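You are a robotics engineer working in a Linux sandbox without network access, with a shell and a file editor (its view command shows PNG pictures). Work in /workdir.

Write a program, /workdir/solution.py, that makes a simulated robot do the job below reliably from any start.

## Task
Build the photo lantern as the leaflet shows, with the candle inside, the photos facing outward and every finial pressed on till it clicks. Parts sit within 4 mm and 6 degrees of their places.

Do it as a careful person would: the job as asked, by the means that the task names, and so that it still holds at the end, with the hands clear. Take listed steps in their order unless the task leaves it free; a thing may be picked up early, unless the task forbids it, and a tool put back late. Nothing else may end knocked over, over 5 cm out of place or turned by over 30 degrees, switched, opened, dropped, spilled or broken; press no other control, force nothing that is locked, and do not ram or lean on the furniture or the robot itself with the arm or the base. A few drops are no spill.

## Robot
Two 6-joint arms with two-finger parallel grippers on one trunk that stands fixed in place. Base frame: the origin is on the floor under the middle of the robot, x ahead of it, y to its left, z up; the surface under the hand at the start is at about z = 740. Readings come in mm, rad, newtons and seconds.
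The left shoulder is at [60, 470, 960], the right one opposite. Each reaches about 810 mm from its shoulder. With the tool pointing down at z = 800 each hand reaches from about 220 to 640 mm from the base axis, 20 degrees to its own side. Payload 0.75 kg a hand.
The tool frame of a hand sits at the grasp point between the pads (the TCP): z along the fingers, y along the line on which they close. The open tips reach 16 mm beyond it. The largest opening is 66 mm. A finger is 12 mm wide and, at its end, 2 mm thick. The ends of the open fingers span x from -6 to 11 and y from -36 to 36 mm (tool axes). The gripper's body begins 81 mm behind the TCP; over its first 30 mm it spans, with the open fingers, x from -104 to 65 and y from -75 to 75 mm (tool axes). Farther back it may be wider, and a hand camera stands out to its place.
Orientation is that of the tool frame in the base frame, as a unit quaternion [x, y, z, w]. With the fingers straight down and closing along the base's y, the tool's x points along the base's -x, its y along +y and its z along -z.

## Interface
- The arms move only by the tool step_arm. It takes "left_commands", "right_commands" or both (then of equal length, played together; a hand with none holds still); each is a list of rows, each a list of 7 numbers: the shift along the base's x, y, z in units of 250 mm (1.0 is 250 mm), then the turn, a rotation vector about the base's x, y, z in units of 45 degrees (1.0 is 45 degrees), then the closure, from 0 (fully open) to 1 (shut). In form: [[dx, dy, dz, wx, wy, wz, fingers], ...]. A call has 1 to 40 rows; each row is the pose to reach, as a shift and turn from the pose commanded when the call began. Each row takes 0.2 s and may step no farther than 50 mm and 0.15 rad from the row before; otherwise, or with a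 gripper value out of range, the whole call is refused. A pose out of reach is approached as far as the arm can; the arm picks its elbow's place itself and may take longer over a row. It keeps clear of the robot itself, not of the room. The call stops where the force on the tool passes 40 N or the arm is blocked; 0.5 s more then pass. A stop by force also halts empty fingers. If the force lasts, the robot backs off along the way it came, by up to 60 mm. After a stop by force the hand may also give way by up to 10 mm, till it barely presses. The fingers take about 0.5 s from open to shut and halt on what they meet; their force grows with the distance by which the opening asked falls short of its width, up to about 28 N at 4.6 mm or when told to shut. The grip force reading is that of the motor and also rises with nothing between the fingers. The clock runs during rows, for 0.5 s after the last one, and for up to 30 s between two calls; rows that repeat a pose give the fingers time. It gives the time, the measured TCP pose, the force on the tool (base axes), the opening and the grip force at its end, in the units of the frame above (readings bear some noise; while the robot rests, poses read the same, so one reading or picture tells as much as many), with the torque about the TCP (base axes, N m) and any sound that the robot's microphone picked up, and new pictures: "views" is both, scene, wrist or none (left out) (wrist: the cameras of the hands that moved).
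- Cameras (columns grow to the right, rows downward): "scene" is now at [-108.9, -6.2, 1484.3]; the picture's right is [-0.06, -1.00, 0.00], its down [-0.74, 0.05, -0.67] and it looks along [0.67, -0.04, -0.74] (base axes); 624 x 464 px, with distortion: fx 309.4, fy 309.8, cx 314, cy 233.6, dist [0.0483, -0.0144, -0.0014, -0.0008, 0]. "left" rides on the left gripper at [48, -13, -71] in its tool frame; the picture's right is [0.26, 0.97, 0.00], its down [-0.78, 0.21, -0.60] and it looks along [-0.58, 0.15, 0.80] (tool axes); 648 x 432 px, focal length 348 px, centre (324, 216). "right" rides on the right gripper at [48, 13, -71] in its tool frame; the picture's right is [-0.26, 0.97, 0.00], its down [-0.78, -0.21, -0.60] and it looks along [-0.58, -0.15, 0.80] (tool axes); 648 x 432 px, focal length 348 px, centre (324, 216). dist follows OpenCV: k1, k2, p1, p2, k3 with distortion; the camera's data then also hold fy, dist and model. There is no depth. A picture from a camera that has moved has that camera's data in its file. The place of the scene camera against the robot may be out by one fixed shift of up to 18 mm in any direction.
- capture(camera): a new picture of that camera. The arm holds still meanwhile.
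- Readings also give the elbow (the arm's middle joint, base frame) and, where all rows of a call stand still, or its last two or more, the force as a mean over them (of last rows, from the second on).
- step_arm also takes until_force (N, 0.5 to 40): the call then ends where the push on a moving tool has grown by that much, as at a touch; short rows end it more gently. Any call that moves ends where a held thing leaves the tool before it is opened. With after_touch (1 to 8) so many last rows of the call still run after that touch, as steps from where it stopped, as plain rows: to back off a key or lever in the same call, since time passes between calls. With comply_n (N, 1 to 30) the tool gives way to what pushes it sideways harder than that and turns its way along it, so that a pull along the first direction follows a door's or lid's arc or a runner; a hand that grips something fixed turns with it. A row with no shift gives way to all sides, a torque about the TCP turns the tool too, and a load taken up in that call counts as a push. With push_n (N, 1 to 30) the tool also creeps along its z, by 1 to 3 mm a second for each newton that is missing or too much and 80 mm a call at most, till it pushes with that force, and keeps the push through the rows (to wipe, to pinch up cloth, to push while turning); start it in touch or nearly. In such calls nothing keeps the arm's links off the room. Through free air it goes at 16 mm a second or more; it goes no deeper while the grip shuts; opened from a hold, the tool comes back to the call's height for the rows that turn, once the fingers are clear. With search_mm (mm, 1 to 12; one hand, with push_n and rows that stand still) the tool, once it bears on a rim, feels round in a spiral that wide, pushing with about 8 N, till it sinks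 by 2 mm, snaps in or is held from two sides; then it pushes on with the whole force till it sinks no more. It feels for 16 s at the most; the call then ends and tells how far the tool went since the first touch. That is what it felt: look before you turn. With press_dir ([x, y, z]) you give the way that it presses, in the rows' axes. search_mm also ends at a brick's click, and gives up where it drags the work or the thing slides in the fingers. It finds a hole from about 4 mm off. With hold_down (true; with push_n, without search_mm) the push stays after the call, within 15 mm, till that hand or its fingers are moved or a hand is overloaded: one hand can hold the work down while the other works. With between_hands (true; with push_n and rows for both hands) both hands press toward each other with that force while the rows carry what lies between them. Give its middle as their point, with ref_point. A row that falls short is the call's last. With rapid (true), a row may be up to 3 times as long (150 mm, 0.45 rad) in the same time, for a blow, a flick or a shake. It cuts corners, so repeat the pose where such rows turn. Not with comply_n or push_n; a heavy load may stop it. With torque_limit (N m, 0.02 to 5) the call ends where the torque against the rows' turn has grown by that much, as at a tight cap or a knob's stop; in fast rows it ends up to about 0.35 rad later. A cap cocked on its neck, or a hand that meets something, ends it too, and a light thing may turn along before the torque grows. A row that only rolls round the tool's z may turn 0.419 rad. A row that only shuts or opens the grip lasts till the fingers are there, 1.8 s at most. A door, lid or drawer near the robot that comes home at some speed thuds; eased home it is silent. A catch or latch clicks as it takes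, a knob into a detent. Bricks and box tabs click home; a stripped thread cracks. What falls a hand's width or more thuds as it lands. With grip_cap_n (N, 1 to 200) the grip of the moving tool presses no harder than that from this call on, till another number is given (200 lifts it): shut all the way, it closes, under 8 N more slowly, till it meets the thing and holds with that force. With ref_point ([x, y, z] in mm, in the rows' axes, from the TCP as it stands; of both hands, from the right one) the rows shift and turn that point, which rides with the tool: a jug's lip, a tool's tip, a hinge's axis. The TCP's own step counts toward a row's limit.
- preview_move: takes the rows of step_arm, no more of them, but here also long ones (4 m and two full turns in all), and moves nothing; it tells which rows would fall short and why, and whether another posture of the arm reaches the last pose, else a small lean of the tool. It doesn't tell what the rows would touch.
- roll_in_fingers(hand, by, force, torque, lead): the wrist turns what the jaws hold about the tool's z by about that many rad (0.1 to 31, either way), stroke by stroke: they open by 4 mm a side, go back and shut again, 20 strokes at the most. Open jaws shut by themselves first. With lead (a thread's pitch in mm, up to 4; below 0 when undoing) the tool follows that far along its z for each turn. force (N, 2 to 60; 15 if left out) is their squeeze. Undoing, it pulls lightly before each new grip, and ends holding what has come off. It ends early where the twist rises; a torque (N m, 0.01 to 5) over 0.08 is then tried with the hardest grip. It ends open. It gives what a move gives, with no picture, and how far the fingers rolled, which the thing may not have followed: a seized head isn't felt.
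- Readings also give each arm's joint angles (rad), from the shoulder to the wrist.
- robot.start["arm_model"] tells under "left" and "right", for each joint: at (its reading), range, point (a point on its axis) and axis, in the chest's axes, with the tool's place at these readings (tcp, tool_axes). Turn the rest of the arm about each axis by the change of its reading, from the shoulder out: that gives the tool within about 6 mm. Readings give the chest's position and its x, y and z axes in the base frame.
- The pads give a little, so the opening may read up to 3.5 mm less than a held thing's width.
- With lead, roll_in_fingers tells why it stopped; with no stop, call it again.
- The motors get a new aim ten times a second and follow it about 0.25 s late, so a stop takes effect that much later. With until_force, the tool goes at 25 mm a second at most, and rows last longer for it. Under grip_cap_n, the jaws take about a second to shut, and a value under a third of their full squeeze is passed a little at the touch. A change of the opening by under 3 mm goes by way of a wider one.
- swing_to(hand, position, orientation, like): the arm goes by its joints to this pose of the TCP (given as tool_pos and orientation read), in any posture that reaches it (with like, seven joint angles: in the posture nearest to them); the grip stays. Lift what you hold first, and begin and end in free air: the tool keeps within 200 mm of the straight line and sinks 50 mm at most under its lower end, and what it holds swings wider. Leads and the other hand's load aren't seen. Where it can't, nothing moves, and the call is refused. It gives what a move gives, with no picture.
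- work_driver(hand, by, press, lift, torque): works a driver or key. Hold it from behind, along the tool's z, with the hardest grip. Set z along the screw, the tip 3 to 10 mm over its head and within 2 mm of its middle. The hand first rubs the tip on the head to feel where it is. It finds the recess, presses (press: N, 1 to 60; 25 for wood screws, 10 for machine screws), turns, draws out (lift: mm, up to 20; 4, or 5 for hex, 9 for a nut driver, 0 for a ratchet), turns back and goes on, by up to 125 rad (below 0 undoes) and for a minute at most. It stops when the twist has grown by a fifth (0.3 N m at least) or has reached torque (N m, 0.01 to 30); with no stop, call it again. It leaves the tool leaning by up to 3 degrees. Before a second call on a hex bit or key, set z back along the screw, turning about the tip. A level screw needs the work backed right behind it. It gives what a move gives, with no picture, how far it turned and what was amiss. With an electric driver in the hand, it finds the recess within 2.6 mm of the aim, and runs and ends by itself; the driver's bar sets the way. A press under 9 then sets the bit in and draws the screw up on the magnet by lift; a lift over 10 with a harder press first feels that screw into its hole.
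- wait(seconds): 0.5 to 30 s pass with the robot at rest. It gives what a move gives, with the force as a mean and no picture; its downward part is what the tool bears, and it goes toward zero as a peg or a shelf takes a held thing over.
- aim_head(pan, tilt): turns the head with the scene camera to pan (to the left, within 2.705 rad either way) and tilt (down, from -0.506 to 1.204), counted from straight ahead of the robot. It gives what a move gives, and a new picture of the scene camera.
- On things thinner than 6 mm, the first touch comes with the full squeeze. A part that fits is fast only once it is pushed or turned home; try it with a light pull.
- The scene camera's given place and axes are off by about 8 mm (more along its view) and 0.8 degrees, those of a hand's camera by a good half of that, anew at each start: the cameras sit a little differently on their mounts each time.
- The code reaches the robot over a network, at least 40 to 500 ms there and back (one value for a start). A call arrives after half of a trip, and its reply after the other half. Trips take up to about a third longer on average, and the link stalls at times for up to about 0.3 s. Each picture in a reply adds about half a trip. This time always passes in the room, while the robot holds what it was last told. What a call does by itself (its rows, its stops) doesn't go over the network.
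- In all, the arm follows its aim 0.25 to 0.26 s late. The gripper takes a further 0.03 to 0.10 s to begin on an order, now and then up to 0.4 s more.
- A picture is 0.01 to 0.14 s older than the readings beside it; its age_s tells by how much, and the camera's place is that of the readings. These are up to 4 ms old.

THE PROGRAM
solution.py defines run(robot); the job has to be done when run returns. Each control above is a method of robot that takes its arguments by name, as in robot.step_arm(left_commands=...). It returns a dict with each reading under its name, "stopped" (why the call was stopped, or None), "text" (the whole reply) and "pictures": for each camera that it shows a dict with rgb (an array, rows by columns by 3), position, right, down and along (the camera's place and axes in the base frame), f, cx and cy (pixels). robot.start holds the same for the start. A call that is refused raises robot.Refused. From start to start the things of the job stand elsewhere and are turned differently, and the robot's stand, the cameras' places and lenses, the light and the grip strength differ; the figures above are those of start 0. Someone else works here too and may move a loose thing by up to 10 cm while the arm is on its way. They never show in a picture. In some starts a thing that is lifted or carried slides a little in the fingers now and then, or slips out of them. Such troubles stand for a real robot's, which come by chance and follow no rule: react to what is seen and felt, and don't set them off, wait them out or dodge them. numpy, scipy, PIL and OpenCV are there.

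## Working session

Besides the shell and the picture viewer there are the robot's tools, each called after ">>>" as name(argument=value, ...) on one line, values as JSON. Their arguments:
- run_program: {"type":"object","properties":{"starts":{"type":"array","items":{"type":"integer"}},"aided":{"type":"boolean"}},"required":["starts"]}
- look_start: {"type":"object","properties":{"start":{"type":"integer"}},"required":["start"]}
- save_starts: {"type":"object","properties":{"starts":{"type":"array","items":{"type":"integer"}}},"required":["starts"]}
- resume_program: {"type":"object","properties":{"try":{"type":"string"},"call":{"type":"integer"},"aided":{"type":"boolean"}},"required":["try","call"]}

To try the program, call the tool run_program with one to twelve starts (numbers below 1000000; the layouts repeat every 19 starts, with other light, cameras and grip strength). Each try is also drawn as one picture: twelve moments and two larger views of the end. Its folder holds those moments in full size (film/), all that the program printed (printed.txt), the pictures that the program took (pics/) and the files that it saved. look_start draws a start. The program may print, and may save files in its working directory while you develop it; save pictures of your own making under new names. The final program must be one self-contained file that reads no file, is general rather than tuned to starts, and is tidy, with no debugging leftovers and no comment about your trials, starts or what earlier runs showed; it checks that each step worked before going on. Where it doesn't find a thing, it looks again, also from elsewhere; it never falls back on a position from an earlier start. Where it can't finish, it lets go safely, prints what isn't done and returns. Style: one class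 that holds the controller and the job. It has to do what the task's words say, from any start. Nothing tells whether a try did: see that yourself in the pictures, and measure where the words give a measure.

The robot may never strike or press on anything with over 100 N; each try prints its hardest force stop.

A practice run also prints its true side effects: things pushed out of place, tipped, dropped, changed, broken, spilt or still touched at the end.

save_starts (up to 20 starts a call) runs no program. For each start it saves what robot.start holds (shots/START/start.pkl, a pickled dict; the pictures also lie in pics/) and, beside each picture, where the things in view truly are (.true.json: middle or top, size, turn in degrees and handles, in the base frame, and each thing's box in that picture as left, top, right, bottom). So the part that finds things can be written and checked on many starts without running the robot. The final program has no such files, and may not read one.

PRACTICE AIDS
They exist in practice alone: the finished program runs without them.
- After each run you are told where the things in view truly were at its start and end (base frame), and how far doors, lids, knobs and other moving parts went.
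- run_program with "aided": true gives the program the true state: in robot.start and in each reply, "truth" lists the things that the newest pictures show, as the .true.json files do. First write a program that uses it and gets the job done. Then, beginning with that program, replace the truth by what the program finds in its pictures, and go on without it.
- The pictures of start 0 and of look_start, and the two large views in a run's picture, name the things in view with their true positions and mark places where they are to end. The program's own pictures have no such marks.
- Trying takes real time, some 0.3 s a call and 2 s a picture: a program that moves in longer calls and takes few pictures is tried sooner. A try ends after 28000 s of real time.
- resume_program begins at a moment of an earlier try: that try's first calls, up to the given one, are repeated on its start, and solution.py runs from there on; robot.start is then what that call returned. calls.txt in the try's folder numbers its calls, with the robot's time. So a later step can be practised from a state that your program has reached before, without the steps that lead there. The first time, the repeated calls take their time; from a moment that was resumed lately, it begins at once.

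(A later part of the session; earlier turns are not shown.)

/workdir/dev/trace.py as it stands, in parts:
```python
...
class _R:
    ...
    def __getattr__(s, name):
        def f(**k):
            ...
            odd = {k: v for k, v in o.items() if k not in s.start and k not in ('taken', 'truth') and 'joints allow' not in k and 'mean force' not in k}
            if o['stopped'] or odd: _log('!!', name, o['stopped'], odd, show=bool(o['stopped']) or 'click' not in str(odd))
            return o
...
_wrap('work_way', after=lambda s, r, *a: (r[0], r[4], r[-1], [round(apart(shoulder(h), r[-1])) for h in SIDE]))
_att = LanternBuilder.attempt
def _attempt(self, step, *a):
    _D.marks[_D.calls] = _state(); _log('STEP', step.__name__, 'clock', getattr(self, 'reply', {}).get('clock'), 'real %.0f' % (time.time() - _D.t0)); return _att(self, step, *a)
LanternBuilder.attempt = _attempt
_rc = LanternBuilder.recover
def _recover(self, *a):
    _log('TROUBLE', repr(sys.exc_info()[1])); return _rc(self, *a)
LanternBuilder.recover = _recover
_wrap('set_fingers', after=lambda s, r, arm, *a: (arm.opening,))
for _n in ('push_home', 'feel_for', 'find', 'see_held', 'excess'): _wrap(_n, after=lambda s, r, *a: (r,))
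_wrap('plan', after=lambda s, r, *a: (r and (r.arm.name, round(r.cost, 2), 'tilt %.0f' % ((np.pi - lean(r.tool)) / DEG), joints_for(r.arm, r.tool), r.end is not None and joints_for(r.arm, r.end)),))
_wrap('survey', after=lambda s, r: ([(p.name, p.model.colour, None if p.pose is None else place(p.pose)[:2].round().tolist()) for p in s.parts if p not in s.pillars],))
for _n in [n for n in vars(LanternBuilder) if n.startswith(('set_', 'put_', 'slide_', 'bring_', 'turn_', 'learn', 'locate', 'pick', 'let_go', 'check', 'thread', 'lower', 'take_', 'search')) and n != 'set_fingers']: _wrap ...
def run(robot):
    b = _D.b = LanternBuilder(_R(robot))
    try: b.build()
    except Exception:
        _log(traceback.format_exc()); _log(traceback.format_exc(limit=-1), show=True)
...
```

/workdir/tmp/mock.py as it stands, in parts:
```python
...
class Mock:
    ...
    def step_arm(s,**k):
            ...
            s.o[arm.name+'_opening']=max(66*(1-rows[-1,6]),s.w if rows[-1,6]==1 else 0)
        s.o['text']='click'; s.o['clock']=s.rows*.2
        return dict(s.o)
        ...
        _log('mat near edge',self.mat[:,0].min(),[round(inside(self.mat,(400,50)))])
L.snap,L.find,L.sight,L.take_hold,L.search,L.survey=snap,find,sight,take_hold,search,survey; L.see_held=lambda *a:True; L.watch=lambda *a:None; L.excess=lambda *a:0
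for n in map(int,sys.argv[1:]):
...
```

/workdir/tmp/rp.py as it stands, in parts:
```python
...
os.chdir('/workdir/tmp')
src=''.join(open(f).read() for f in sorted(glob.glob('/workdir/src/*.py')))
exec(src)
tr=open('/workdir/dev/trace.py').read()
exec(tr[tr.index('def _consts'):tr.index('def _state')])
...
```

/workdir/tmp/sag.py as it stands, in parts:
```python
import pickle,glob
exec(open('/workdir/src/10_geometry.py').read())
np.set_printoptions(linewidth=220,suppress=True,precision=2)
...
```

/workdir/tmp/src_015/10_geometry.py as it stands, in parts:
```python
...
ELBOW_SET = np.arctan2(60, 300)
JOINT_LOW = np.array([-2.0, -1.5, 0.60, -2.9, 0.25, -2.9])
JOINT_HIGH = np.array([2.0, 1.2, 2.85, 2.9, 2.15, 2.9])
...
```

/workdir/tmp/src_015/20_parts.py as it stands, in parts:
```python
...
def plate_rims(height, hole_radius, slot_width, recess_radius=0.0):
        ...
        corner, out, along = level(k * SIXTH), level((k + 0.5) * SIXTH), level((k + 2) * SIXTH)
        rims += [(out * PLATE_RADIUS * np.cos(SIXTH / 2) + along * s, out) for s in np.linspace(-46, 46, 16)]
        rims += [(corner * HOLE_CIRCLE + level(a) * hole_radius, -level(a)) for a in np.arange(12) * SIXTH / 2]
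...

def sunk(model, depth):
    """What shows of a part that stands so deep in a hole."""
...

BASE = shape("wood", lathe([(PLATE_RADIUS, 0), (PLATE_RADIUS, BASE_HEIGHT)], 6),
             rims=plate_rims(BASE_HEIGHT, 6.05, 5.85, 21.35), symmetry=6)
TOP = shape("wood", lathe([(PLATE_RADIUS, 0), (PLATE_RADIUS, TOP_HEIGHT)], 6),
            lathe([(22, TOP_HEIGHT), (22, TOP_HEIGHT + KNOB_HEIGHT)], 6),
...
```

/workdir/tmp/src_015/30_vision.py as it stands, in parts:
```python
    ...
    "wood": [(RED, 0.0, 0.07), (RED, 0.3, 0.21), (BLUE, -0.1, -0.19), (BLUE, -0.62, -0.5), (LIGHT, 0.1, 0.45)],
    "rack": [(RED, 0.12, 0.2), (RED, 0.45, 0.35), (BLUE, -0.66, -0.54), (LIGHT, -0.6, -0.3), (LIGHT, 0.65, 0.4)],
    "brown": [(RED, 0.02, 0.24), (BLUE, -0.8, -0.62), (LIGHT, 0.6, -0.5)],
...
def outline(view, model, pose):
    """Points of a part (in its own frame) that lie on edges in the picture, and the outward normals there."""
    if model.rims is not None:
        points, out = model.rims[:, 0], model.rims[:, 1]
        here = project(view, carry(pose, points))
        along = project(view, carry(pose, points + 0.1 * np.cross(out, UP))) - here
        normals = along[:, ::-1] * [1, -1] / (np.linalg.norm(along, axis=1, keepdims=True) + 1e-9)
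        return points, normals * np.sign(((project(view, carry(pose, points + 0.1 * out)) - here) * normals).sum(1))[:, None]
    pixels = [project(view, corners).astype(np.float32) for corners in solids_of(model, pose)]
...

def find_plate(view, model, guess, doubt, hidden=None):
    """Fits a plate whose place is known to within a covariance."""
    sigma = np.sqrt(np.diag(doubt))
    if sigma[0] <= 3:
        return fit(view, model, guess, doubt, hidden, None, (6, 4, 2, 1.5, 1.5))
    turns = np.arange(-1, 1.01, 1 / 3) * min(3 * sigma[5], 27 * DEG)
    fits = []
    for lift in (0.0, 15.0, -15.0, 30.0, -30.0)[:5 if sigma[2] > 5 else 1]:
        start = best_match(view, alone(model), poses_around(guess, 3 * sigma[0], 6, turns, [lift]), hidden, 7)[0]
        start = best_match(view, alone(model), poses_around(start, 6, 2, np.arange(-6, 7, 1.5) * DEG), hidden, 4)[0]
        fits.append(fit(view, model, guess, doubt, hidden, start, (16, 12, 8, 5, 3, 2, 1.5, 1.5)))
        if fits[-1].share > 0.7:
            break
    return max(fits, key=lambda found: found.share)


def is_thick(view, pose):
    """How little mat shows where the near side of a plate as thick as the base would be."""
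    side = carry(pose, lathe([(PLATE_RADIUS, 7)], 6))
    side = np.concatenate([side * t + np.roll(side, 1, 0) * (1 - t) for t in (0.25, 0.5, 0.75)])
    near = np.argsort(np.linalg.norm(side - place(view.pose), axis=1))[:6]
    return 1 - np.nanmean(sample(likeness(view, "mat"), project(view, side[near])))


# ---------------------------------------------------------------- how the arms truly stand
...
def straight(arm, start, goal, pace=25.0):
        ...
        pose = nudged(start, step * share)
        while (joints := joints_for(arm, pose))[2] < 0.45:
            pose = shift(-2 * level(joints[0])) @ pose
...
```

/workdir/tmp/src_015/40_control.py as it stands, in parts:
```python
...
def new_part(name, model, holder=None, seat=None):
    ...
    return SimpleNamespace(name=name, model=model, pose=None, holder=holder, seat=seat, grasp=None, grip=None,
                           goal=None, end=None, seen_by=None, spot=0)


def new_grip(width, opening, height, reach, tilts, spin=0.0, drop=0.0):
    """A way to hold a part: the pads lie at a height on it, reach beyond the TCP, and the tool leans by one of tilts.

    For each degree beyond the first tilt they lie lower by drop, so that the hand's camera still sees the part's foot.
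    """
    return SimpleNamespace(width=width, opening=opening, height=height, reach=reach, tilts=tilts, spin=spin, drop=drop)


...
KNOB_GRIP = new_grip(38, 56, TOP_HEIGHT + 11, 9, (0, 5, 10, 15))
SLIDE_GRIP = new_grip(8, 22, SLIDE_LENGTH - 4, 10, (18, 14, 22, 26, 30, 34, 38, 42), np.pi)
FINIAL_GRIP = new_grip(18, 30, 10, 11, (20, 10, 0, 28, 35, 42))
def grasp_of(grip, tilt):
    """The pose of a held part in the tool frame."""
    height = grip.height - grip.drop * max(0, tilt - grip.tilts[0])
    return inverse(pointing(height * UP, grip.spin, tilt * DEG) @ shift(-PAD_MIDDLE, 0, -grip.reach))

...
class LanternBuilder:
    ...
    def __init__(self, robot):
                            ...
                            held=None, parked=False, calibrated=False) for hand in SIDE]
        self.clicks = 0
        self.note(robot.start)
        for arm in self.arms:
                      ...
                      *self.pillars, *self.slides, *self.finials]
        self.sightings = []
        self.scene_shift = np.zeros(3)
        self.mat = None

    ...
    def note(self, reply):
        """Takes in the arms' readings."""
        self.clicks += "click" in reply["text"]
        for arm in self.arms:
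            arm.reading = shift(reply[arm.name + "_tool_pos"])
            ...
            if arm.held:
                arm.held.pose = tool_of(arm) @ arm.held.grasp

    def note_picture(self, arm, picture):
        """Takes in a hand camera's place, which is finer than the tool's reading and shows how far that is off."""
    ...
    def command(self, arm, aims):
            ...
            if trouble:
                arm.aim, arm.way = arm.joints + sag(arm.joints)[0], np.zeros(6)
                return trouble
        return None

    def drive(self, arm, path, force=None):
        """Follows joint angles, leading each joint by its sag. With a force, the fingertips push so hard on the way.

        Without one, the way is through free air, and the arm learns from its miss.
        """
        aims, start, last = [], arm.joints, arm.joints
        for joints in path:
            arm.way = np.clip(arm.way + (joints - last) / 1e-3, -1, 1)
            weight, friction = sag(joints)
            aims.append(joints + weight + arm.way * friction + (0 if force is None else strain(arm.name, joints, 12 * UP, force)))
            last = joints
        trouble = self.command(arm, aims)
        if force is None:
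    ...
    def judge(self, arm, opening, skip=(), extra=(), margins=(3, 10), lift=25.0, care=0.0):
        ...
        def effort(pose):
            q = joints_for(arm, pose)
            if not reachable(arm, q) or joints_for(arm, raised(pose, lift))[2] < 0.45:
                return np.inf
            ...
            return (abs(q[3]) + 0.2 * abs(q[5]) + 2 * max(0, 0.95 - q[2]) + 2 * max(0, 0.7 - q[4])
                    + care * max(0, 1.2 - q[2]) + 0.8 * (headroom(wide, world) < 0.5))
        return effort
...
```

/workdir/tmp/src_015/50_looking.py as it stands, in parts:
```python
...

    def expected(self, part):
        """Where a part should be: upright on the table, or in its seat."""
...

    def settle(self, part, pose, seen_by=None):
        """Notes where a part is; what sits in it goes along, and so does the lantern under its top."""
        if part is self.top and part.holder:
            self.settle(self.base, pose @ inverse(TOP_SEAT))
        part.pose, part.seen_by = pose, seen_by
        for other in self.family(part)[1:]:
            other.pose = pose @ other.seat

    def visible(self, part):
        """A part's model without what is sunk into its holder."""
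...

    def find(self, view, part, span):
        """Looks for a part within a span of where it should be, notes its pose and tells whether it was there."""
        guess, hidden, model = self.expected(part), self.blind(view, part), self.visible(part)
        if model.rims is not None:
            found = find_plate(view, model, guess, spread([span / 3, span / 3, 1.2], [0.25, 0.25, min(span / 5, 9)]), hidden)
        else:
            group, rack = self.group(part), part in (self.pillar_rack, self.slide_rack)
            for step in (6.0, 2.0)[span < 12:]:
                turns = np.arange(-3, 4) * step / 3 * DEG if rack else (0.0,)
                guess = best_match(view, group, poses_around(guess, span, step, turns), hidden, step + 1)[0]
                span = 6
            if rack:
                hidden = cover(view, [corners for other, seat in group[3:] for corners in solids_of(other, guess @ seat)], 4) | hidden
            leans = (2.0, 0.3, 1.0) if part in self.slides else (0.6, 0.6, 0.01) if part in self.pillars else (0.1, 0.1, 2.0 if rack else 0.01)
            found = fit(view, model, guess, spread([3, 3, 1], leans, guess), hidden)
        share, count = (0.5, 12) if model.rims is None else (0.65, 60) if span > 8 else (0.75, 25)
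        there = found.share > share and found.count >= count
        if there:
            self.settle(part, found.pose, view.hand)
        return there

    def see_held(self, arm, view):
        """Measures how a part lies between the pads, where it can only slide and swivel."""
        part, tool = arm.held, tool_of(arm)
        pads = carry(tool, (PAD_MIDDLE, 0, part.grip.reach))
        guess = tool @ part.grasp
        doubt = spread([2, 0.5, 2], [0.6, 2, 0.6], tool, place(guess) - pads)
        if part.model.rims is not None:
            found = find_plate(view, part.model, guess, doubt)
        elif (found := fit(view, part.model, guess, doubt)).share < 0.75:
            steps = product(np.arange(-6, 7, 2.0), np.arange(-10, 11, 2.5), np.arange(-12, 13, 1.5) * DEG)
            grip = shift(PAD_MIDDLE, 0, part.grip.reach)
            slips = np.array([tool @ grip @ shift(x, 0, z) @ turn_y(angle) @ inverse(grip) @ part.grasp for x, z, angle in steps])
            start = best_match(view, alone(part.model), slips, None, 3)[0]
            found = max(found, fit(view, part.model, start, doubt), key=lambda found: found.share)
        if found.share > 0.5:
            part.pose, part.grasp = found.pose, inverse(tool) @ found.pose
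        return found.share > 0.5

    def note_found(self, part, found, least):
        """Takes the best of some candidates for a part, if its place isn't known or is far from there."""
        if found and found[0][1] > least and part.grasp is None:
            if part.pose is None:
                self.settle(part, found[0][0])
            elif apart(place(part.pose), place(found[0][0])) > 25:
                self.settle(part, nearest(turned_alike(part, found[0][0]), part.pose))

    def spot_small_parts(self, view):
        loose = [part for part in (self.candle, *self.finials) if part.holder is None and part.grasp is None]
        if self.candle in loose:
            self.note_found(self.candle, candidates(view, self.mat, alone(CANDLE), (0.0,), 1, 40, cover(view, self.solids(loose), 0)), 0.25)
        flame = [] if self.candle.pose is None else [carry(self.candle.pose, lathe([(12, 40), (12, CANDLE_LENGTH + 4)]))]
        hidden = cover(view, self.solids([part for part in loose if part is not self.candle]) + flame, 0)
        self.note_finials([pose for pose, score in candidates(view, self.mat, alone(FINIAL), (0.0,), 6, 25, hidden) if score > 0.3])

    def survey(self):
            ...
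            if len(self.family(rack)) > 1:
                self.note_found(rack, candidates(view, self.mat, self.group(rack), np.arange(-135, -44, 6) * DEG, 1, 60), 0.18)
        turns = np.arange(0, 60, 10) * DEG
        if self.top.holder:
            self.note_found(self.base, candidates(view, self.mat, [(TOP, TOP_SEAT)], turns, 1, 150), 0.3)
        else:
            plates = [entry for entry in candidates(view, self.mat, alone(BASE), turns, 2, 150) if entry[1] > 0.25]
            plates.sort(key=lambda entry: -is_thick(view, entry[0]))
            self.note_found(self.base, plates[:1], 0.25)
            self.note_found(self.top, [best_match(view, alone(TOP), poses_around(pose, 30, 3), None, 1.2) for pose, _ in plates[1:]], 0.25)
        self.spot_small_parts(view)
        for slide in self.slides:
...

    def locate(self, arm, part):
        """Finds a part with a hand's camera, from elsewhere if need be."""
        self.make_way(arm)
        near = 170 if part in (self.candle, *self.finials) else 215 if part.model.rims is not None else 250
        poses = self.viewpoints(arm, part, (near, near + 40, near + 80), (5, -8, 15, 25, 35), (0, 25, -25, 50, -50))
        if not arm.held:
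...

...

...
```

```bash
cd /workdir && cat > tmp/ed1.py <<'E'
import re
def sub(f,a,b,n=1):
    p='/workdir/src/'+f+'.py'; s=open(p).read(); assert s.count(a)>=1,(f,a); assert n!=1 or s.count(a)==1,(f,a,s.count(a)); open(p,'w').write(s.replace(a,b))
def setdef(f,name,new,indent='    '):
    p='/workdir/src/'+f+'.py'; s=open(p).read()
    m=re.search(r'^%sdef %s\(.*?(?=\n\n+(?:%s)?(?:def |# -|[A-Zc@])|\Z)'%(indent,name,indent),s,re.S|re.M)
    # the body ends where a line of the same or less indent follows
    lines=s[m.start():].split('\n'); k=1
    while k<len(lines) and (not lines[k].strip() or lines[k].startswith(indent+' ')): k+=1
    while not lines[k-1].strip(): k-=1
    old='\n'.join(lines[:k]); open(p,'w').write(s.replace(old,new.strip('\n')) if new.strip() else s.replace(old+'\n\n',''))
E
cat > tmp/e1.py <<'E'
exec(open('/workdir/tmp/ed1.py').read())
sub('20_parts','np.linspace(-46, 46, 16)','np.linspace(-46, 46, 28)')
sub('20_parts','BASE = shape("wood"','BASE = shape("pale"')
sub('20_parts','TOP = shape("wood"','TOP = shape("pale"')
sub('20_parts','''def sunk(model, depth):''','''def brim(plate):
    """A plate as it shows from afar: wood within an outer rim."""
    return shape("wood", *plate.solids, rims=plate.rims[(plate.rims[:, 0] * plate.rims[:, 1]).sum(1) > 86.5])


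def sunk(model, depth):''')
sub('30_vision','''    "rack": [''','''    "pale": [(LIGHT, 0.0, 0.6)],
    "rack": [''')
sub('30_vision','''        if model.rims is not None:
            rim = np.linalg.norm(points[:, :2], axis=1) > 80
            rim &= (points * model.rims[:, 1]).sum(1) > 86
            points, normals = points[rim], normals[rim]
        keep = slice(None, None, max(1, len(points) * len(group) // 100))
''','''        keep = slice(None, None, max(1, len(points) * len(group) // (100 if len(poses) > 3000 else 250)))
''')
setdef('30_vision','find_plate','''
def find_plate(view, model, guess, doubt, hidden=None):
    """Fits a plate whose place is known to within a covariance: from the guess, or from where its looks match best."""
    sigma = np.sqrt(np.diag(doubt))
    found = fit(view, model, guess, doubt, hidden, None, (6, 4, 2, 1.5, 1.5))
    turns = np.linspace(-1, 1, 7) * min(3 * sigma[5], 27 * DEG)
    for lift in (None, 0.0, 15.0, -15.0, 30.0, -30.0)[:1 if sigma[0] <= 3 else 2 if sigma[2] <= 5 else 6]:
        if found.share > 0.8 and found.count > 12 * sigma[0]:
            break
        if lift is None:
            start, reaches = guess, (6, 4, 2, 1.5, 1.5)
            start = best_match(view, alone(model), poses_around(start, min(4 * sigma[0], 14), 2, np.arange(-9, 10, 1.5) * DEG), hidden, 4)[0]
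        else:
            start, reaches = guess, (16, 12, 8, 5, 3, 2, 1.5, 1.5)
            start = best_match(view, alone(brim(model)), poses_around(start, 3 * sigma[0], 6, turns, [lift]), hidden, 7)[0]
            start = best_match(view, alone(brim(model)), poses_around(start, 6, 2, np.arange(-6, 7, 1.5) * DEG), hidden, 4)[0]
        found = max(found, fit(view, model, guess, doubt, hidden, start, reaches), key=lambda found: found.share * found.count)
    return found


def is_sure(found):
    """Whether enough of a plate's edges agree with a fit to fix its place."""
    return found.share > 0.65 and found.count >= 20 and np.linalg.eigvalsh(found.doubt[:2, :2]).max() < 2.0
'''.replace('''            start, reaches = guess, (6, 4, 2, 1.5, 1.5)
            start = best_match(view, alone(model), poses_around(start, min(4 * sigma[0], 14), 2, np.arange(-9, 10, 1.5) * DEG), hidden, 4)[0]
''','''            poses = poses_around(guess, min(4 * sigma[0], 14), 2, np.arange(-9, 10, 1.5) * DEG)
            start, reaches = best_match(view, alone(model), poses, hidden, 4)[0], (6, 4, 2, 1.5, 1.5)
''').replace('''            start, reaches = guess, (16, 12, 8, 5, 3, 2, 1.5, 1.5)
            start = best_match(view, alone(brim(model)), poses_around(start, 3 * sigma[0], 6, turns, [lift]), hidden, 7)[0]
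            start = best_match(view, alone(brim(model)), poses_around(start, 6, 2, np.arange(-6, 7, 1.5) * DEG), hidden, 4)[0]
''','''            start = best_match(view, alone(brim(model)), poses_around(guess, 3 * sigma[0], 6, turns, [lift]), hidden, 7)[0]
            poses = poses_around(start, 6, 2, np.arange(-6, 7, 1.5) * DEG)
            start, reaches = best_match(view, alone(brim(model)), poses, hidden, 4)[0], (16, 12, 8, 5, 3, 2, 1.5, 1.5)
'''),'')
setdef('50_looking','settle','''
    def settle(self, part, pose, seen_by=None):
        """Notes where a part is; what sits in it goes along, and so does the lantern under its seated top."""
        if part is self.top and self.is_home(part):
            self.settle(self.base, pose @ inverse(TOP_SEAT))
        part.pose, part.seen_by = pose, seen_by
        for other in self.family(part)[1:]:
            other.pose = pose @ other.seat
''')
sub('50_looking','''    def expected(self, part):''','''    def is_home(self, part):
        return part.holder is self.base and part.seat is part.goal

    def expected(self, part):''')
setdef('50_looking','blind','''
    def blind(self, view, part, pose=None):
        """The pixels in which other things may stand before a part, if it is at a pose with all that is joined to it."""
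        plate, eye = part.model.rims is not None, place(view.pose)
        floor = part.pose[2, 3] + (part.model.rims[0, 0, 2] + 1 if plate else 3)
        reach = apart(eye, place(part.pose)) + (PLATE_RADIUS if plate else 0)
        joined = [] if pose is None else self.family(part.holder or part)
        others = [solids_of(other.model, pose @ inverse(part.pose) @ other.pose if other in joined else other.pose)
                  for other in self.parts
                  if other.pose is not None and other is not part and other is not part.holder and (plate or other.holder is not part)]
        return cover(view, [np.maximum(corners, (-np.inf, -np.inf, floor)) for solids in others for corners in solids
                            if corners[:, 2].max() > floor and apart(eye, corners.mean(0)) < reach])
''')
setdef('50_looking','find','''
    def find(self, view, part, span):
        """Looks for a part within a span of where it should be, notes its pose and tells whether it was there."""
        guess, hidden, model = self.expected(part), self.blind(view, part), self.visible(part)
        if model.rims is not None:
            doubt = spread([span / 3, span / 3, 1.2], [0.25, 0.25, min(span / 4, 9)])
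            start = find_plate(view, model, guess, doubt, hidden).pose
            found = fit(view, model, guess, doubt, self.blind(view, part, start), start, (3, 2, 1.5))
            there = is_sure(found)
        else:
            group, rack = self.group(part), part in (self.pillar_rack, self.slide_rack)
            for step in (6.0, 2.0)[span < 12:]:
                turns = np.arange(-3, 4) * step / 3 * DEG if rack else (0.0,)
                guess = best_match(view, group, poses_around(guess, span, step, turns), hidden, step + 1)[0]
                span = 6
            if rack:
                hidden = cover(view, [corners for other, seat in group[3:] for corners in solids_of(other, guess @ seat)], 4) | hidden
            leans = (2.0, 0.3, 1.0) if part in self.slides else (0.6, 0.6, 0.01) if part in self.pillars else (0.1, 0.1, 2.0 if rack else 0.01)
            found = fit(view, model, guess, spread([3, 3, 1], leans, guess), hidden)
            there = found.share > 0.5 and found.count >= 12
        if there:
            self.settle(part, found.pose, view.hand)
        return there
''')
setdef('50_looking','see_held','''
    def see_held(self, arm, view):
        """Measures how a part lies between the pads, where it can only slide and swivel."""
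        part, tool, grip = arm.held, tool_of(arm), shift(PAD_MIDDLE, 0, arm.held.grip.reach)
        guess = tool @ part.grasp
        doubt = spread([2, 0.5, 2], [0.6, 2, 0.6], tool, place(guess) - place(tool @ grip))
        found = fit(view, part.model, guess, doubt)
        if found.share < 0.8:
            steps = product(np.arange(-6, 7, 2.0), np.arange(-6, 19, 2.0), np.arange(-15, 16, 1.5) * DEG)
            slips = np.array([tool @ grip @ shift(x, 0, z) @ turn_y(angle) @ inverse(grip) @ part.grasp for x, z, angle in steps])
            start = best_match(view, alone(part.model), slips, None, 3)[0]
            found = max(found, fit(view, part.model, start, doubt), key=lambda found: found.share)
        if found.share > 0.5:
            part.pose, part.grasp = found.pose, inverse(tool) @ found.pose
        return found.share > 0.5
''')
setdef('50_looking','note_found','''
    def note_found(self, part, found, least):
        """Takes the best candidate that a part can be, if its place isn't known or is far from there."""
        racks = [rack for rack in (self.pillar_rack, self.slide_rack) if rack is not part and rack.pose is not None]
        poses = [pose for pose, score in found if score > least and all(apart(place(pose), place(rack.pose)) > 45 for rack in racks)
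                 and (part.pose is None or apart(place(pose), place(part.pose)) < 140)]
        if poses and part.grasp is None:
            if part.pose is None:
                self.settle(part, poses[0])
            elif apart(place(part.pose), place(poses[0])) > 25:
                self.settle(part, nearest(turned_alike(part, poses[0]), part.pose))
''')
sub('50_looking','''        self.note_finials([pose for pose, score in candidates(view, self.mat, alone(FINIAL), (0.0,), 6, 25, hidden) if score > 0.3])''',
'''        self.note_finials([pose for pose, score in candidates(view, self.mat, alone(FINIAL), (0.0,), 7, 25, hidden)
                           if score > 0.3 and all(apart(place(pose), spot) > 15 for spot in self.empty_spots)])''')
sub('50_looking','np.arange(-135, -44, 6) * DEG, 1, 60), 0.18)','np.arange(-135, -44, 6) * DEG, 3, 150), 0.11)')
sub('50_looking','''        if self.top.holder:
            self.note_found(self.base, candidates(view, self.mat, [(TOP, TOP_SEAT)], turns, 1, 150), 0.3)
        else:
            plates = [entry for entry in candidates(view, self.mat, alone(BASE), turns, 2, 150) if entry[1] > 0.25]
            plates.sort(key=lambda entry: -is_thick(view, entry[0]))
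            self.note_found(self.base, plates[:1], 0.25)
            self.note_found(self.top, [best_match(view, alone(TOP), poses_around(pose, 30, 3), None, 1.2) for pose, _ in plates[1:]], 0.25)
''','''        if self.top.holder:
            self.note_found(self.base, candidates(view, self.mat, [(brim(TOP), TOP_SEAT)], turns, 1, 150), 0.3)
        else:
            plates = [entry for entry in candidates(view, self.mat, alone(brim(BASE)), turns, 2, 150) if entry[1] > 0.25]
            plates.sort(key=lambda entry: -is_thick(view, entry[0]))
            self.note_found(self.base, plates[:1], 0.25)
            self.note_found(self.top, [best_match(view, alone(brim(TOP)), poses_around(pose, 30, 3), None, 1.2) for pose, _ in plates[1:]], 0.25)
''')
setdef('50_looking','locate','''
    def locate(self, arm, part):
        """Finds a part with a hand's camera, from elsewhere if need be; a small one that isn't there counts as lost."""
        self.make_way(arm)
        small = part in (self.candle, *self.finials)
        near = 170 if small else 215 if part.model.rims is not None else 250
        poses = self.viewpoints(arm, part, near + np.array([0, 40, 80, 130]), (5, -8, 15, 25, 35), (0, 25, -25, 50, -50))
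        if not arm.held:
            self.set_fingers(arm, OPENING)
        for _ in range(2):
            if not poses:
                break
            self.travel(arm, poses[0])
            view = self.snap(arm)
            if self.find(view, part, 36) or self.find(view, part, 110):
                return
            poses = [pose for pose in poses if np.linalg.norm(gap(pose, poses[0])[3:]) > 20 * DEG]
        if small:
            self.empty_spots.append(place(part.pose))
            part.pose = None
        raise RuntimeError(f"the {part.name} is not where it was")

    def inspect(self, arm, part):
        """Sees how a part stands at its goal, from where the hand is or else from elsewhere, and notes that as its seat."""
        model, plate = self.visible(part), self.top if part in (*self.slides, *self.finials) else self.base
        for look in range(3):
            if look:
                poses = self.viewpoints(arm, part, (150, 190, 230), (20, 10, 30, 40), (25 * (-1) ** look, 0), margin=16)
                self.travel(arm, poses[0] if poses else raised(tool_of(arm), 30))
            view = self.snap(arm)
            self.find(view, plate, 6)
            guess, hidden = self.base.pose @ part.goal, self.blind(view, part)
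            for sway, leans in ((0.5, [0.0]), (4.0, [0.0, 4 * DEG, 8 * DEG]))[:1 + (look > 0)]:
                spots = poses_around(guess, 2 * sway, 2, lifts=np.arange(-2, 18, 1.5))[:, :3, 3]
                attitudes = [turn(level(k * SIXTH) * angle) @ guess for angle in leans for k in range(6 if angle else 1)]
                start = best_match(view, alone(model), poses_at(spots, attitudes), hidden, 3)[0]
                found = fit(view, model, guess, spread([sway, sway, 6], 1.4 * sway), hidden, start)
                if found.share > 0.65 and found.count >= 15:
                    miss = gap(guess, found.pose)
                    home = np.hypot(*miss[:2]) < 3 and miss[2] < (3.5 if part in self.slides else 2.5) and np.hypot(*miss[3:5]) < 4 * DEG
                    part.seat = part.goal if home else inverse(self.base.pose) @ found.pose
                    part.pose = self.base.pose @ part.seat
                    return
        part.holder, part.pose = None, levelled(part.pose, TABLE)
        raise RuntimeError(f"the {part.name} is not seen in its place")
''')
# ---- control
sub('10_geometry','JOINT_LOW = np.array([-2.0, -1.5, 0.60,','JOINT_LOW = np.array([-2.0, -1.5, 0.45,')
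sub('30_vision','while (joints := joints_for(arm, pose))[2] < 0.45:','while (joints := joints_for(arm, pose))[2] < 0.38:')
sub('40_control','joints_for(arm, raised(pose, lift))[2] < 0.45:','joints_for(arm, raised(pose, lift))[2] < 0.38:')
sub('40_control','''                    + care * max(0, 1.2 - q[2]) + 0.8''','''                    + 20 * max(0, 0.62 - q[2]) + care * max(0, 1.2 - q[2]) + 0.8''')
sub('40_control','''def new_grip(width, opening, height, reach, tilts, spin=0.0, drop=0.0):
    """A way to hold a part: the pads lie at a height on it, reach beyond the TCP, and the tool leans by one of tilts.

    For each degree beyond the first tilt they lie lower by drop, so that the hand's camera still sees the part's foot.
    """
    return SimpleNamespace(width=width, opening=opening, height=height, reach=reach, tilts=tilts, spin=spin, drop=drop)
''','''def new_grip(width, opening, height, reach, tilts, spin=0.0, drop=0.0, back=0.0):
    """A way to hold a part: the pads lie at a height on it, reach beyond the TCP, and the tool leans by one of tilts.

    For each degree beyond the first tilt they lie lower by drop, so that the hand's camera still sees the part's foot,
    and nearer to the arm by back.
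    """
    return SimpleNamespace(width=width, opening=opening, height=height, reach=reach, tilts=tilts, spin=spin, drop=drop, back=back)
''')
sub('40_control','(18, 14, 22, 26, 30, 34, 38, 42), np.pi)','(18, 14, 22, 26, 30, 34, 38, 41, 44), np.pi, back=0.4)')
sub('40_control','''    height = grip.height - grip.drop * max(0, tilt - grip.tilts[0])
    return inverse(pointing(height * UP, grip.spin, tilt * DEG) @ shift(-PAD_MIDDLE, 0, -grip.reach))''','''    pads = grip.height * UP - (grip.drop * UP + grip.back * level(grip.spin)) * max(0, tilt - grip.tilts[0])
    return inverse(pointing(pads, grip.spin, tilt * DEG) @ shift(-PAD_MIDDLE, 0, -grip.reach))''')
sub('40_control','''                           goal=None, end=None, seen_by=None, spot=0)''','''                           goal=None, end=None, seen_by=None, spot=0, origin=None)''')
sub('40_control','''        self.sightings = []
        self.scene_shift = np.zeros(3)
        self.mat = None''','''        self.sightings, self.empty_spots = [], []
        self.scene_shift = np.zeros(3)
        self.mat = self.work_spot = self.first_heading = None''')
sub('40_control','''                arm.aim, arm.way = arm.joints + sag(arm.joints)[0], np.zeros(6)
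                return trouble
        return None
''','''                arm.aim, arm.way = arm.joints + sag(arm.joints)[0], np.zeros(6)
            if arm.held and arm.opening < arm.held.grip.width - 4.5:
                self.lose(arm)
            if trouble:
                return trouble
        return None

    def lose(self, arm):
        """Opens the fingers that a part has slipped from; it is taken to be back in its holder or on the table."""
        part, (holder, pose) = arm.held, arm.held.origin
        arm.held = part.grasp = part.seen_by = None
        back = apart(place(part.pose), place(pose)) < 25
        part.holder, part.pose = (holder, pose) if back else (None, levelled(part.pose, TABLE))
        self.set_fingers(arm, part.grip.opening)
        raise RuntimeError(f"the {part.name} slipped out of the fingers")
''')
E
python3 tmp/e1.py && ./mk.sh trace
```

```text
1798 solution.py
```

```bash
cd /workdir && cat > tmp/e2.py <<'E'
exec(open('/workdir/tmp/ed1.py').read())
sub('40_control','''        self.clicks += "click" in reply["text"]
''','')
sub('40_control','''        self.clicks = 0
''','')
sub('40_control','''                arm.held.pose = tool_of(arm) @ arm.held.grasp
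''','''                arm.held.pose = tool_of(arm) @ arm.held.grasp
                arm.held.clicked |= "click" in reply["text"]
''')
sub('40_control','spot=0, origin=None)','spot=0, origin=None, clicked=False)')
sub('40_control','self.mat = self.work_spot = self.first_heading = None','''self.mat = self.work_spot = self.first_heading = None
        self.oriented = False''')
J='60_job'
setdef(J,'pick','''
    def pick(self, part, plan, lift):
        """Grips a part and lifts it along its own axis."""
        part.grasp, part.origin = self.take_hold(part, plan), (part.holder, part.pose)
        plan.arm.held, part.grip, part.end, part.holder, part.clicked = part, plan.grip, plan.end, None, False
        self.glide(plan.arm, shift(part.pose[:3, 2] * lift) @ tool_of(plan.arm), 10, GENTLY)
''')
sub(J,'''            target = part.holder or part
''','''            target = self.top if part.holder is self.base and self.top.holder else part.holder or part
''')
setdef(J,'fetch','''
    def fetch(self, parts, seats, grip, arms, lift):
        """Picks up the first of some parts that can be brought to one of some seats, or one that missed its seat."""
        for arm in self.arms:
            if arm.held:
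                return arm
        astray = [(part, part.goal) for part in self.family(self.base)[1:] if not self.is_home(part)]
        for part, seat in astray or product(parts, seats):
            plan = self.ready(part, grip, self.expected(self.base) @ seat, arms, (), lift)
            if plan:
                part.goal = seat
                self.pick(part, plan, 35)
                return plan.arm
        raise RuntimeError("the next part can't be brought to its place")
''')
sub(J,'''        cost, pose = min(options, key=lambda option: option[0])
        self.travel(arm, pose if cost < np.inf else tool)
        view = self.snap(arm)
        if not self.see_held(arm, view):
            raise RuntimeError(f"the {part.name} is not seen in the fingers")
        if not self.find(view, plate, 6) and not self.find(view, plate, 30):
            raise RuntimeError(f"the {plate.name} is not where it was")
''','''        poses = [pose for cost, pose in sorted(options, key=lambda option: option[0]) if cost < np.inf]
        for _ in range(3):
            self.travel(arm, poses[0] if poses else tool)
            view = self.snap(arm)
            held = self.see_held(arm, view)
            if (self.find(view, plate, 6) or self.find(view, plate, 30)) and held:
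                return
            poses = [pose for pose in poses if np.linalg.norm(place(pose) - place(poses[0])) > 28]
        raise RuntimeError(f"the {plate.name} is not where it was" if held else f"the {part.name} is not seen in the fingers")
''')
setdef(J,'push_home','''
    def push_home(self, arm, goal, force):
        """Moves the held part straight down to its goal, stirs it if it sticks, and presses till it clicks or up to a force."""
        part = arm.held
        end = raised(tool_of(arm), goal[2, 3] - part.pose[2, 3] - 1.5)
        self.glide(arm, end, 3, GENTLY)
        for radius in (1.5, 3.0):
            if part.pose[2, 3] - goal[2, 3] > 3.5:
                circle = [shift(radius * level(angle)) @ end for angle in np.arange(0, 4 * np.pi, SIXTH / 2)]
                self.drive(arm, [joints_for(arm, pose) for pose in (*circle, end, end)], -radius * UP)
        for push in range(4, force + 1, 4):
            if not part.clicked:
                self.drive(arm, [joints_for(arm, end)] * 3, -push * UP)
''')
setdef(J,'excess','')
setdef(J,'seat','''
    def seat(self, arm, force):
        """Pushes the held part home, lets go and looks; one that is in line but too high is gripped and pushed again."""
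        part = arm.held
        for more in (0, 4, 8):
            self.push_home(arm, self.base.pose @ part.goal, force + more)
            self.let_go(arm)
            if part.clicked:
                return
            self.inspect(arm, part)
            if self.is_home(part) and (part not in self.finials or more):
                return
            plan = self.plan([arm], part, part.grip, self.base.pose @ part.goal, lift=0)
            if more == 8 or not plan or part in (self.candle, self.top) or apart(place(part.seat), place(part.goal)) > 4:
                raise RuntimeError(f"the {part.name} does not sit right")
            self.pick(part, plan, 0)
''')
sub(J,'''        self.search(self.candle)

    def work_way''','''        self.search(self.candle)
        self.oriented = True

    def work_way''')
sub(J,'''                raise RuntimeError(f"the {arm.name} hand's camera did not find the base")
''','''                raise RuntimeError(f"the {arm.name} hand's camera did not find the base")
        self.work_spot, self.first_heading = way[-1], yaw(self.base.pose)
''')
sub(J,'''        """Slides the base to where both arms reach it, once the small parts are out of its way."""
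''','''        """Slides the base to where both arms reach it, once the small parts are out of its way."""
        for arm in self.arms:
            if arm.held:
                self.put_back(arm)
        self.search(self.candle)
''')
sub(J,'''    def put_aside(self''','''    def put_back(self, arm):
        """Sets the held part down where it was taken from; a threaded slide is left where it is."""
        part, (holder, pose) = arm.held, arm.held.origin
        if not self.is_threaded(part):
            self.travel(arm, self.holding_at(arm, raised(pose, 25)))
            self.push_home(arm, pose, 0)
        part.goal = None
        self.let_go(arm)
        part.holder, part.pose = holder, pose

    def put_aside(self''')
sub(J,'''        part.holder, part.seat = None if part.goal is None else self.base, part.goal
''','''        if part.goal is not None:
            part.holder, part.seat = self.base, part.goal
''')
sub(J,'''if not any(part.seat is seat for part in self.parts)),''','''if not any(part.goal is seat and self.is_home(part) for part in self.parts)),''')
sub(J,'''        upright = SimpleNamespace(**{**vars(CANDLE_GRIP), "tilts": CANDLE_GRIP.tilts[:5]})
        if self.candle.grasp is None and not''','''        upright = SimpleNamespace(**{**vars(CANDLE_GRIP), "tilts": CANDLE_GRIP.tilts[:5]})
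        self.search(self.candle)
        if self.candle.grasp is not None and self.candle.goal is None:
            self.put_back(next(arm for arm in self.arms if arm.held))
        if self.candle.grasp is None and not''')
setdef(J,'set_top','''
    def set_top(self):
        """Lowers the top onto the six pins."""
        arm, pin = self.left, PILLAR_LENGTH - PILLAR_SHOULDER
        if not arm.held and not self.top.holder:
            self.locate(arm, self.base)
        self.fetch([self.top], [TOP_SEAT], KNOB_GRIP, [arm], 40)
        goal = levelled(self.base.pose) @ TOP_SEAT
        self.travel(arm, self.holding_at(arm, raised(goal, pin + 20)))
        if not self.see_held(arm, self.snap(arm)):
            raise RuntimeError("the top is not seen in the fingers")
        self.hover(arm, raised(goal, pin + 6), 0.45 * DEG)
        if not self.feel_for(arm, place(self.top.grasp), raised(goal, pin), (1.5, 1.5), (1.8, 1.8), 9, 4):
            self.glide(arm, raised(tool_of(arm), 20), 8, GENTLY)
            self.put_back(arm)
            raise RuntimeError("the top did not go onto the pins")
        self.seat(arm, 4)
''')
sub(J,'''            top, start, turned = levelled(self.top.pose), tool_of(arm), 0.0
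            asked = 0.0
            while abs(angle - turned) > 3 * DEG and abs(asked) < abs(angle) + 25 * DEG:
                asked += angle - turned
                self.glide(arm, top @ turn_z(asked) @ inverse(top) @ start, 16, GENTLY)
                turned = gap(start, tool_of(arm))[5]
            self.relax(arm)
            self.settle(self.top, levelled(tool_of(arm) @ inverse(start) @ top))
''','''            top, start, slack = levelled(self.top.pose), tool_of(arm), np.sign(angle) * 5 * DEG
            drift = np.clip((self.work_spot - place(top)) * (1, 1, 0), -4 * abs(angle), 4 * abs(angle))
            self.glide(arm, shift(drift) @ top @ turn_z(angle + slack) @ inverse(top) @ start, 16, GENTLY)
            self.relax(arm)
            self.settle(self.top, levelled(tool_of(arm) @ inverse(start) @ top) @ turn_z(-slack))
''')
sub(J,'''        if found.share < 0.6 or found.count < 40:
            raise RuntimeError(f"the {plate.name} is not where it was")
''','''        if not is_sure(found):
            return
''')
sub(J,'''        if found.share < 0.45:
            raise RuntimeError(f"the {slide.name} is not seen in the fingers")
        slide.pose, slide.grasp = found.pose, inverse(tool) @ found.pose
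''','''        if found.share > 0.45:
            slide.pose, slide.grasp = found.pose, inverse(tool) @ found.pose

    def is_threaded(self, part):
        """Whether a part is a slide that hangs in the top's slot."""
        if part not in self.slides or part.goal is None:
            return False
        miss = gap(self.base.pose @ part.goal, part.pose)
        return np.hypot(*miss[:2]) < 15 and miss[2] < SLIDE_BODY - 5
''')
setdef(J,'set_slide','''
    def set_slide(self):
        """Turns the next seat to the side where the right hand holds a slide with its photo outward, and drops one in."""
        count = sum(map(self.is_home, self.slides))
        seat, centre = SLIDE_SEATS[(round((np.pi - self.first_heading) / SIXTH - 0.5) + count) % 6], place(self.base.pose)
        if not any(self.is_threaded(slide) for slide in self.slides if not self.is_home(slide)):
            ahead = bearing("right", centre) + np.arcsin(SLOT_CIRCLE / apart(shoulder("right"), centre))
            self.turn_lantern(ahead + np.pi - yaw(seat))
        slides = [slide for slide in self.family(self.slide_rack)[1:] if slide.model.colour == SLIDE_ORDER[count]]
        slides.sort(key=lambda slide: apart(shoulder("right"), place(slide.pose)))
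        arm = self.fetch(slides, [seat], SLIDE_GRIP, [self.right], SLIDE_BODY + 12)
        self.take_post(seat)
        if not self.is_threaded(arm.held):
            self.thread_slide(arm)
        self.lower_slide(arm)
        self.seat(arm, 0)
''')
sub(J,'''        self.glide(arm, self.holding_at(arm, raised(mouth, 85)), 5, GENTLY)
''','''        if slide.pose[2, 3] > mouth[2, 3] + 85:
            self.glide(arm, self.holding_at(arm, raised(mouth, 85)), 5, GENTLY)
''')
sub(J,'''        self.set_fingers(self.left, OPENING)
        self.travel(self.left, poses[0])
''','''        self.set_fingers(self.left, OPENING)
        self.travel(self.left, poses[0])
''')
setdef(J,'set_finial','''
    def finial_seats(self, finial):
        """The free pins to which a finial can be brought well, the best first."""
        plans = [(self.plan(self.arms, finial, FINIAL_GRIP, self.expected(self.base) @ seat, lift=35), seat)
                 for seat in self.free_seats(FINIAL_SEATS, self.right)]
        return sorted(((plan.cost, seat) for plan, seat in plans if plan), key=lambda entry: entry[0])

    def set_finial(self):
        """Presses a finial onto a free pin till it clicks; the lantern is turned if no such pin is in easy reach."""
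        loose = [part for part in self.finials if not self.is_home(part)]
        if all(part.pose is None for part in loose):
            self.survey()
        if all(part.pose is None for part in loose):
            self.search(loose[0])
        finial = max((part for part in loose if part.pose is not None),
                     key=lambda part: (part.grasp is not None or part.holder is not None, part.pose[1, 3]))
        seats = []
        if finial.grasp is None and finial.holder is None:
            arm = min(self.arms, key=lambda arm: apart(shoulder(arm.name), place(finial.pose)))
            self.locate(arm, finial)
            seats = self.finial_seats(finial)
            if not seats or seats[0][0] > 5.5:
                corner = place(self.free_seats(FINIAL_SEATS, arm)[-1])
                self.turn_lantern(bearing(arm.name, place(self.base.pose)) + np.pi - np.arctan2(corner[1], corner[0]))
                seats = self.finial_seats(finial)
        arm = self.fetch([finial], [seat for _, seat in seats], FINIAL_GRIP, None, 35)
        self.sink_in(arm, self.top, PILLAR_LENGTH - PILLAR_SHOULDER - TOP_HEIGHT, (0.8, 0.8), (1.8, 1.8), 1.2 * DEG)
        self.seat(arm, 28)
''')
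s=open('/workdir/src/60_job.py').read()
s=s[:s.index('    def recover(self)')]+'''    def recover(self):
        """Gets the hands clear and finds out anew where things are; a threaded slide is not pulled out."""
        for arm in self.arms:
            if not arm.parked:
                self.relax(arm)
        if not self.is_threaded(self.right.held):
            self.survey()
            for part in self.parts:
                part.seen_by = None

    def steps_left(self):
        """What is still to do, in the leaflet's order, each with the step that takes it further."""
        def astray(*parts):
            return sum(not self.is_home(part) for part in parts)

        turned = self.first_heading is not None and abs(wrap(yaw(self.base.pose) - self.first_heading)) > 7 * DEG
        steps = [(not self.oriented, "finding the parts", self.get_bearings),
                 (self.work_spot is None, "placing the base", self.bring_base),
                 (astray(*self.pillars), f"{astray(*self.pillars)} of the pillars", self.set_pillar),
                 (astray(self.candle), "the candle", self.set_candle),
                 (astray(self.top), "the top", self.set_top),
                 (astray(*self.slides), f"{astray(*self.slides)} of the slides", self.set_slide),
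                 (astray(*self.finials), f"{astray(*self.finials)} of the finials", self.set_finial),
                 (turned, "turning the lantern back", lambda: self.turn_lantern(self.first_heading))]
        return [(what, step) for due, what, step in steps if due]

    def attempt(self, step, *arguments):
        """Runs a step and tells whether it got through."""
        try:
            step(*arguments)
        except Exception as trouble:
            print(f"Trouble: {trouble}")
            return False
        return True

    def build(self):
        troubles = 0
        while self.steps_left() and troubles < 6:
            worked = (not troubles or self.attempt(self.recover)) and self.attempt(self.steps_left()[0][1])
            troubles = 0 if worked else troubles + 1
        for arm in self.arms:
            if arm.held and not self.attempt(self.put_back, arm):
                self.attempt(self.set_fingers, arm, OPENING)
            self.attempt(self.park, arm)
        left = [what for what, _ in self.steps_left()]
        print("Not done: " + ", ".join(left) if left else "The lantern is built.")
'''
open('/workdir/src/60_job.py','w').write(s)

# ---- dev hooks
p='/workdir/dev/trace.py'; s=open(p).read()
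a=s.index('_att = LanternBuilder.attempt'); b=s.index("_wrap('set_fingers'")
s=s[:a]+'''_att = LanternBuilder.attempt
def _attempt(self, step, *a):
    _D.marks[_D.calls] = _state(); _log('STEP', step.__name__, 'clock', getattr(self, 'reply', {}).get('clock'), 'real %.0f' % (time.time() - _D.t0))
    def g(*a):
        try: step(*a)
        except Exception as e:
            _log('TROUBLE', repr(e), [f.name for f in traceback.extract_tb(e.__traceback__) if f.name != 'g'])
            if not isinstance(e, RuntimeError): _log(traceback.format_exc())
            raise
    return _att(self, g, *a)
LanternBuilder.attempt = _attempt
'''+s[b:]
s=s.replace("for _n in ('push_home', 'feel_for', 'find', 'see_held', 'excess'): _wrap(_n, after=lambda s, r, *a: (r,))","""for _n in ('feel_for', 'find', 'see_held'): _wrap(_n, after=lambda s, r, *a: (r,))
_wrap('push_home', after=lambda s, r, arm, goal, *a: (arm.held.clicked, arm.held.pose[2, 3] - goal[2, 3],))
_wrap('inspect', after=lambda s, r, arm, part: (s.is_home(part), _g(gap(s.base.pose @ part.goal, _D.last.pose)), _D.last.pose[2, 3] - (s.base.pose @ part.goal)[2, 3]))""")
s=s.replace("""    try: b.build()
""","""    if '_RESUME' in globals():
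        import base64, zlib; vars(b).update(_U(io.BytesIO(zlib.decompress(base64.b64decode(_RESUME)))).load()); _D.calls = _CALL
    try: b.build()
""")
s=s.replace("if o['stopped'] or odd: _log('!!', name, o['stopped'], odd, show=bool(o['stopped']) or 'click' not in str(odd))","if o['stopped'] or odd: _log('!!', name, o['stopped'], odd)")
open(p,'w').write(s)
p='/workdir/tmp/st.py'; s=open(p).read()
s=s.replace("w[1]=='excess': cur[2].append('e'+(w[-1] if w[-1]=='None' else '%.0f'%float(w[-1])))","w[1]=='inspect': cur[2].append('e%.0f'%float(w[-1])+('' if '> True' in l else 'X'))\n        elif cur and w[1]=='!!': cur[2].append('C' if 'click' in l else '!!')")
open(p,'w').write(s)
p='/workdir/tmp/mock.py'; s=open(p).read()
s=s.replace("L.excess=lambda *a:0","L.inspect=lambda *a:0").replace("s.o['text']='click'","s.o['text']='click' if any(a.held in s.b.finials for a in s.b.arms) else ''")
open(p,'w').write(s)
E
python3 tmp/e2.py && ./mk.sh trace && (python3 tmp/mock.py 0 1 2 3 4 5 6 7 8 9 > tmp/m1.txt & python3 tmp/mock.py 10 11 12 13 14 15 16 17 18 > tmp/m2.txt; wait) 2>&1; cat tmp/m1.txt tmp/m2.txt | uniq -c | cut -c1-140 | grep -v "is built"
```

```text
1858 solution.py
      1 0 ok calls 548 sim 1353 s cpu 16 [364.  12. 740.] [550, 570]
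      1 1 ok calls 582 sim 1457 s cpu 18 [356.  20. 740.] [539, 572]
      1 SEARCH finial 6
      1 2 ok calls 574 sim 1404 s cpu 18 [340.  28. 740.] [523, 571]
      1 SEARCH finial 6
      1 3 ok calls 565 sim 1376 s cpu 17 [364.1  11.9 740. ] [550, 570]
      1 SEARCH finial 6
      1 4 ok calls 536 sim 1309 s cpu 16 [340.  20. 740.] [530, 564]
      1 5 ok calls 539 sim 1314 s cpu 15 [412.  84. 740.] [522, 656]
      1 SEARCH finial 5
      1 SEARCH finial 6
      1 6 ok calls 568 sim 1398 s cpu 18 [364.  12. 740.] [550, 570]
      1 SEARCH finial 6
      1 7 ok calls 591 sim 1470 s cpu 18 [356.1   3.9 740. ] [552, 559]
      1 8 ok calls 571 sim 1414 s cpu 18 [364.  12. 740.] [550, 570]
      1 9 ok calls 570 sim 1415 s cpu 18 [372.  12. 740.] [554, 574]
      1 10 ok calls 553 sim 1368 s cpu 17 [364.   4. 740.] [556, 563]
      1 SEARCH finial 5
      1 SEARCH finial 6
      1 11 ok calls 587 sim 1454 s cpu 17 [364.  12. 740.] [550, 570]
      1 12 ok calls 567 sim 1413 s cpu 17 [356.  12. 740.] [545, 566]
      1 LIMIT [-0.4  1.   0.4 -0.1  1.6  0.5] ['set_pillar', 'sink_in', 'bring', 'travel', '_drive', 'drive', 'command', 'f', 'step_arm']
      1 SEARCH finial 6
      1 13 ok calls 568 sim 1392 s cpu 17 [364.1  43.9 740. ] [523, 597]
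      1 SEARCH finial 4
      1 SEARCH finial 5
      1 SEARCH finial 6
      1 14 ok calls 566 sim 1384 s cpu 17 [340. 116. 740.] [451, 649]
      6 Trouble: the next part can't be brought to its place
      1 Not done: 4 of the finials, turning the lantern back
      1 15 ok calls 454 sim 1123 s cpu 16 [364.1  12.  740. ] [550, 570]
      1 SEARCH finial 6
      1 16 ok calls 569 sim 1391 s cpu 17 [364.  76. 740.] [498, 625]
      1 SEARCH finial 6
      1 17 ok calls 592 sim 1451 s cpu 18 [340.   28.1 740. ] [523, 571]
      1 SEARCH finial 6
      1 18 ok calls 547 sim 1323 s cpu 18 [340.  60. 740.] [496, 599]
```

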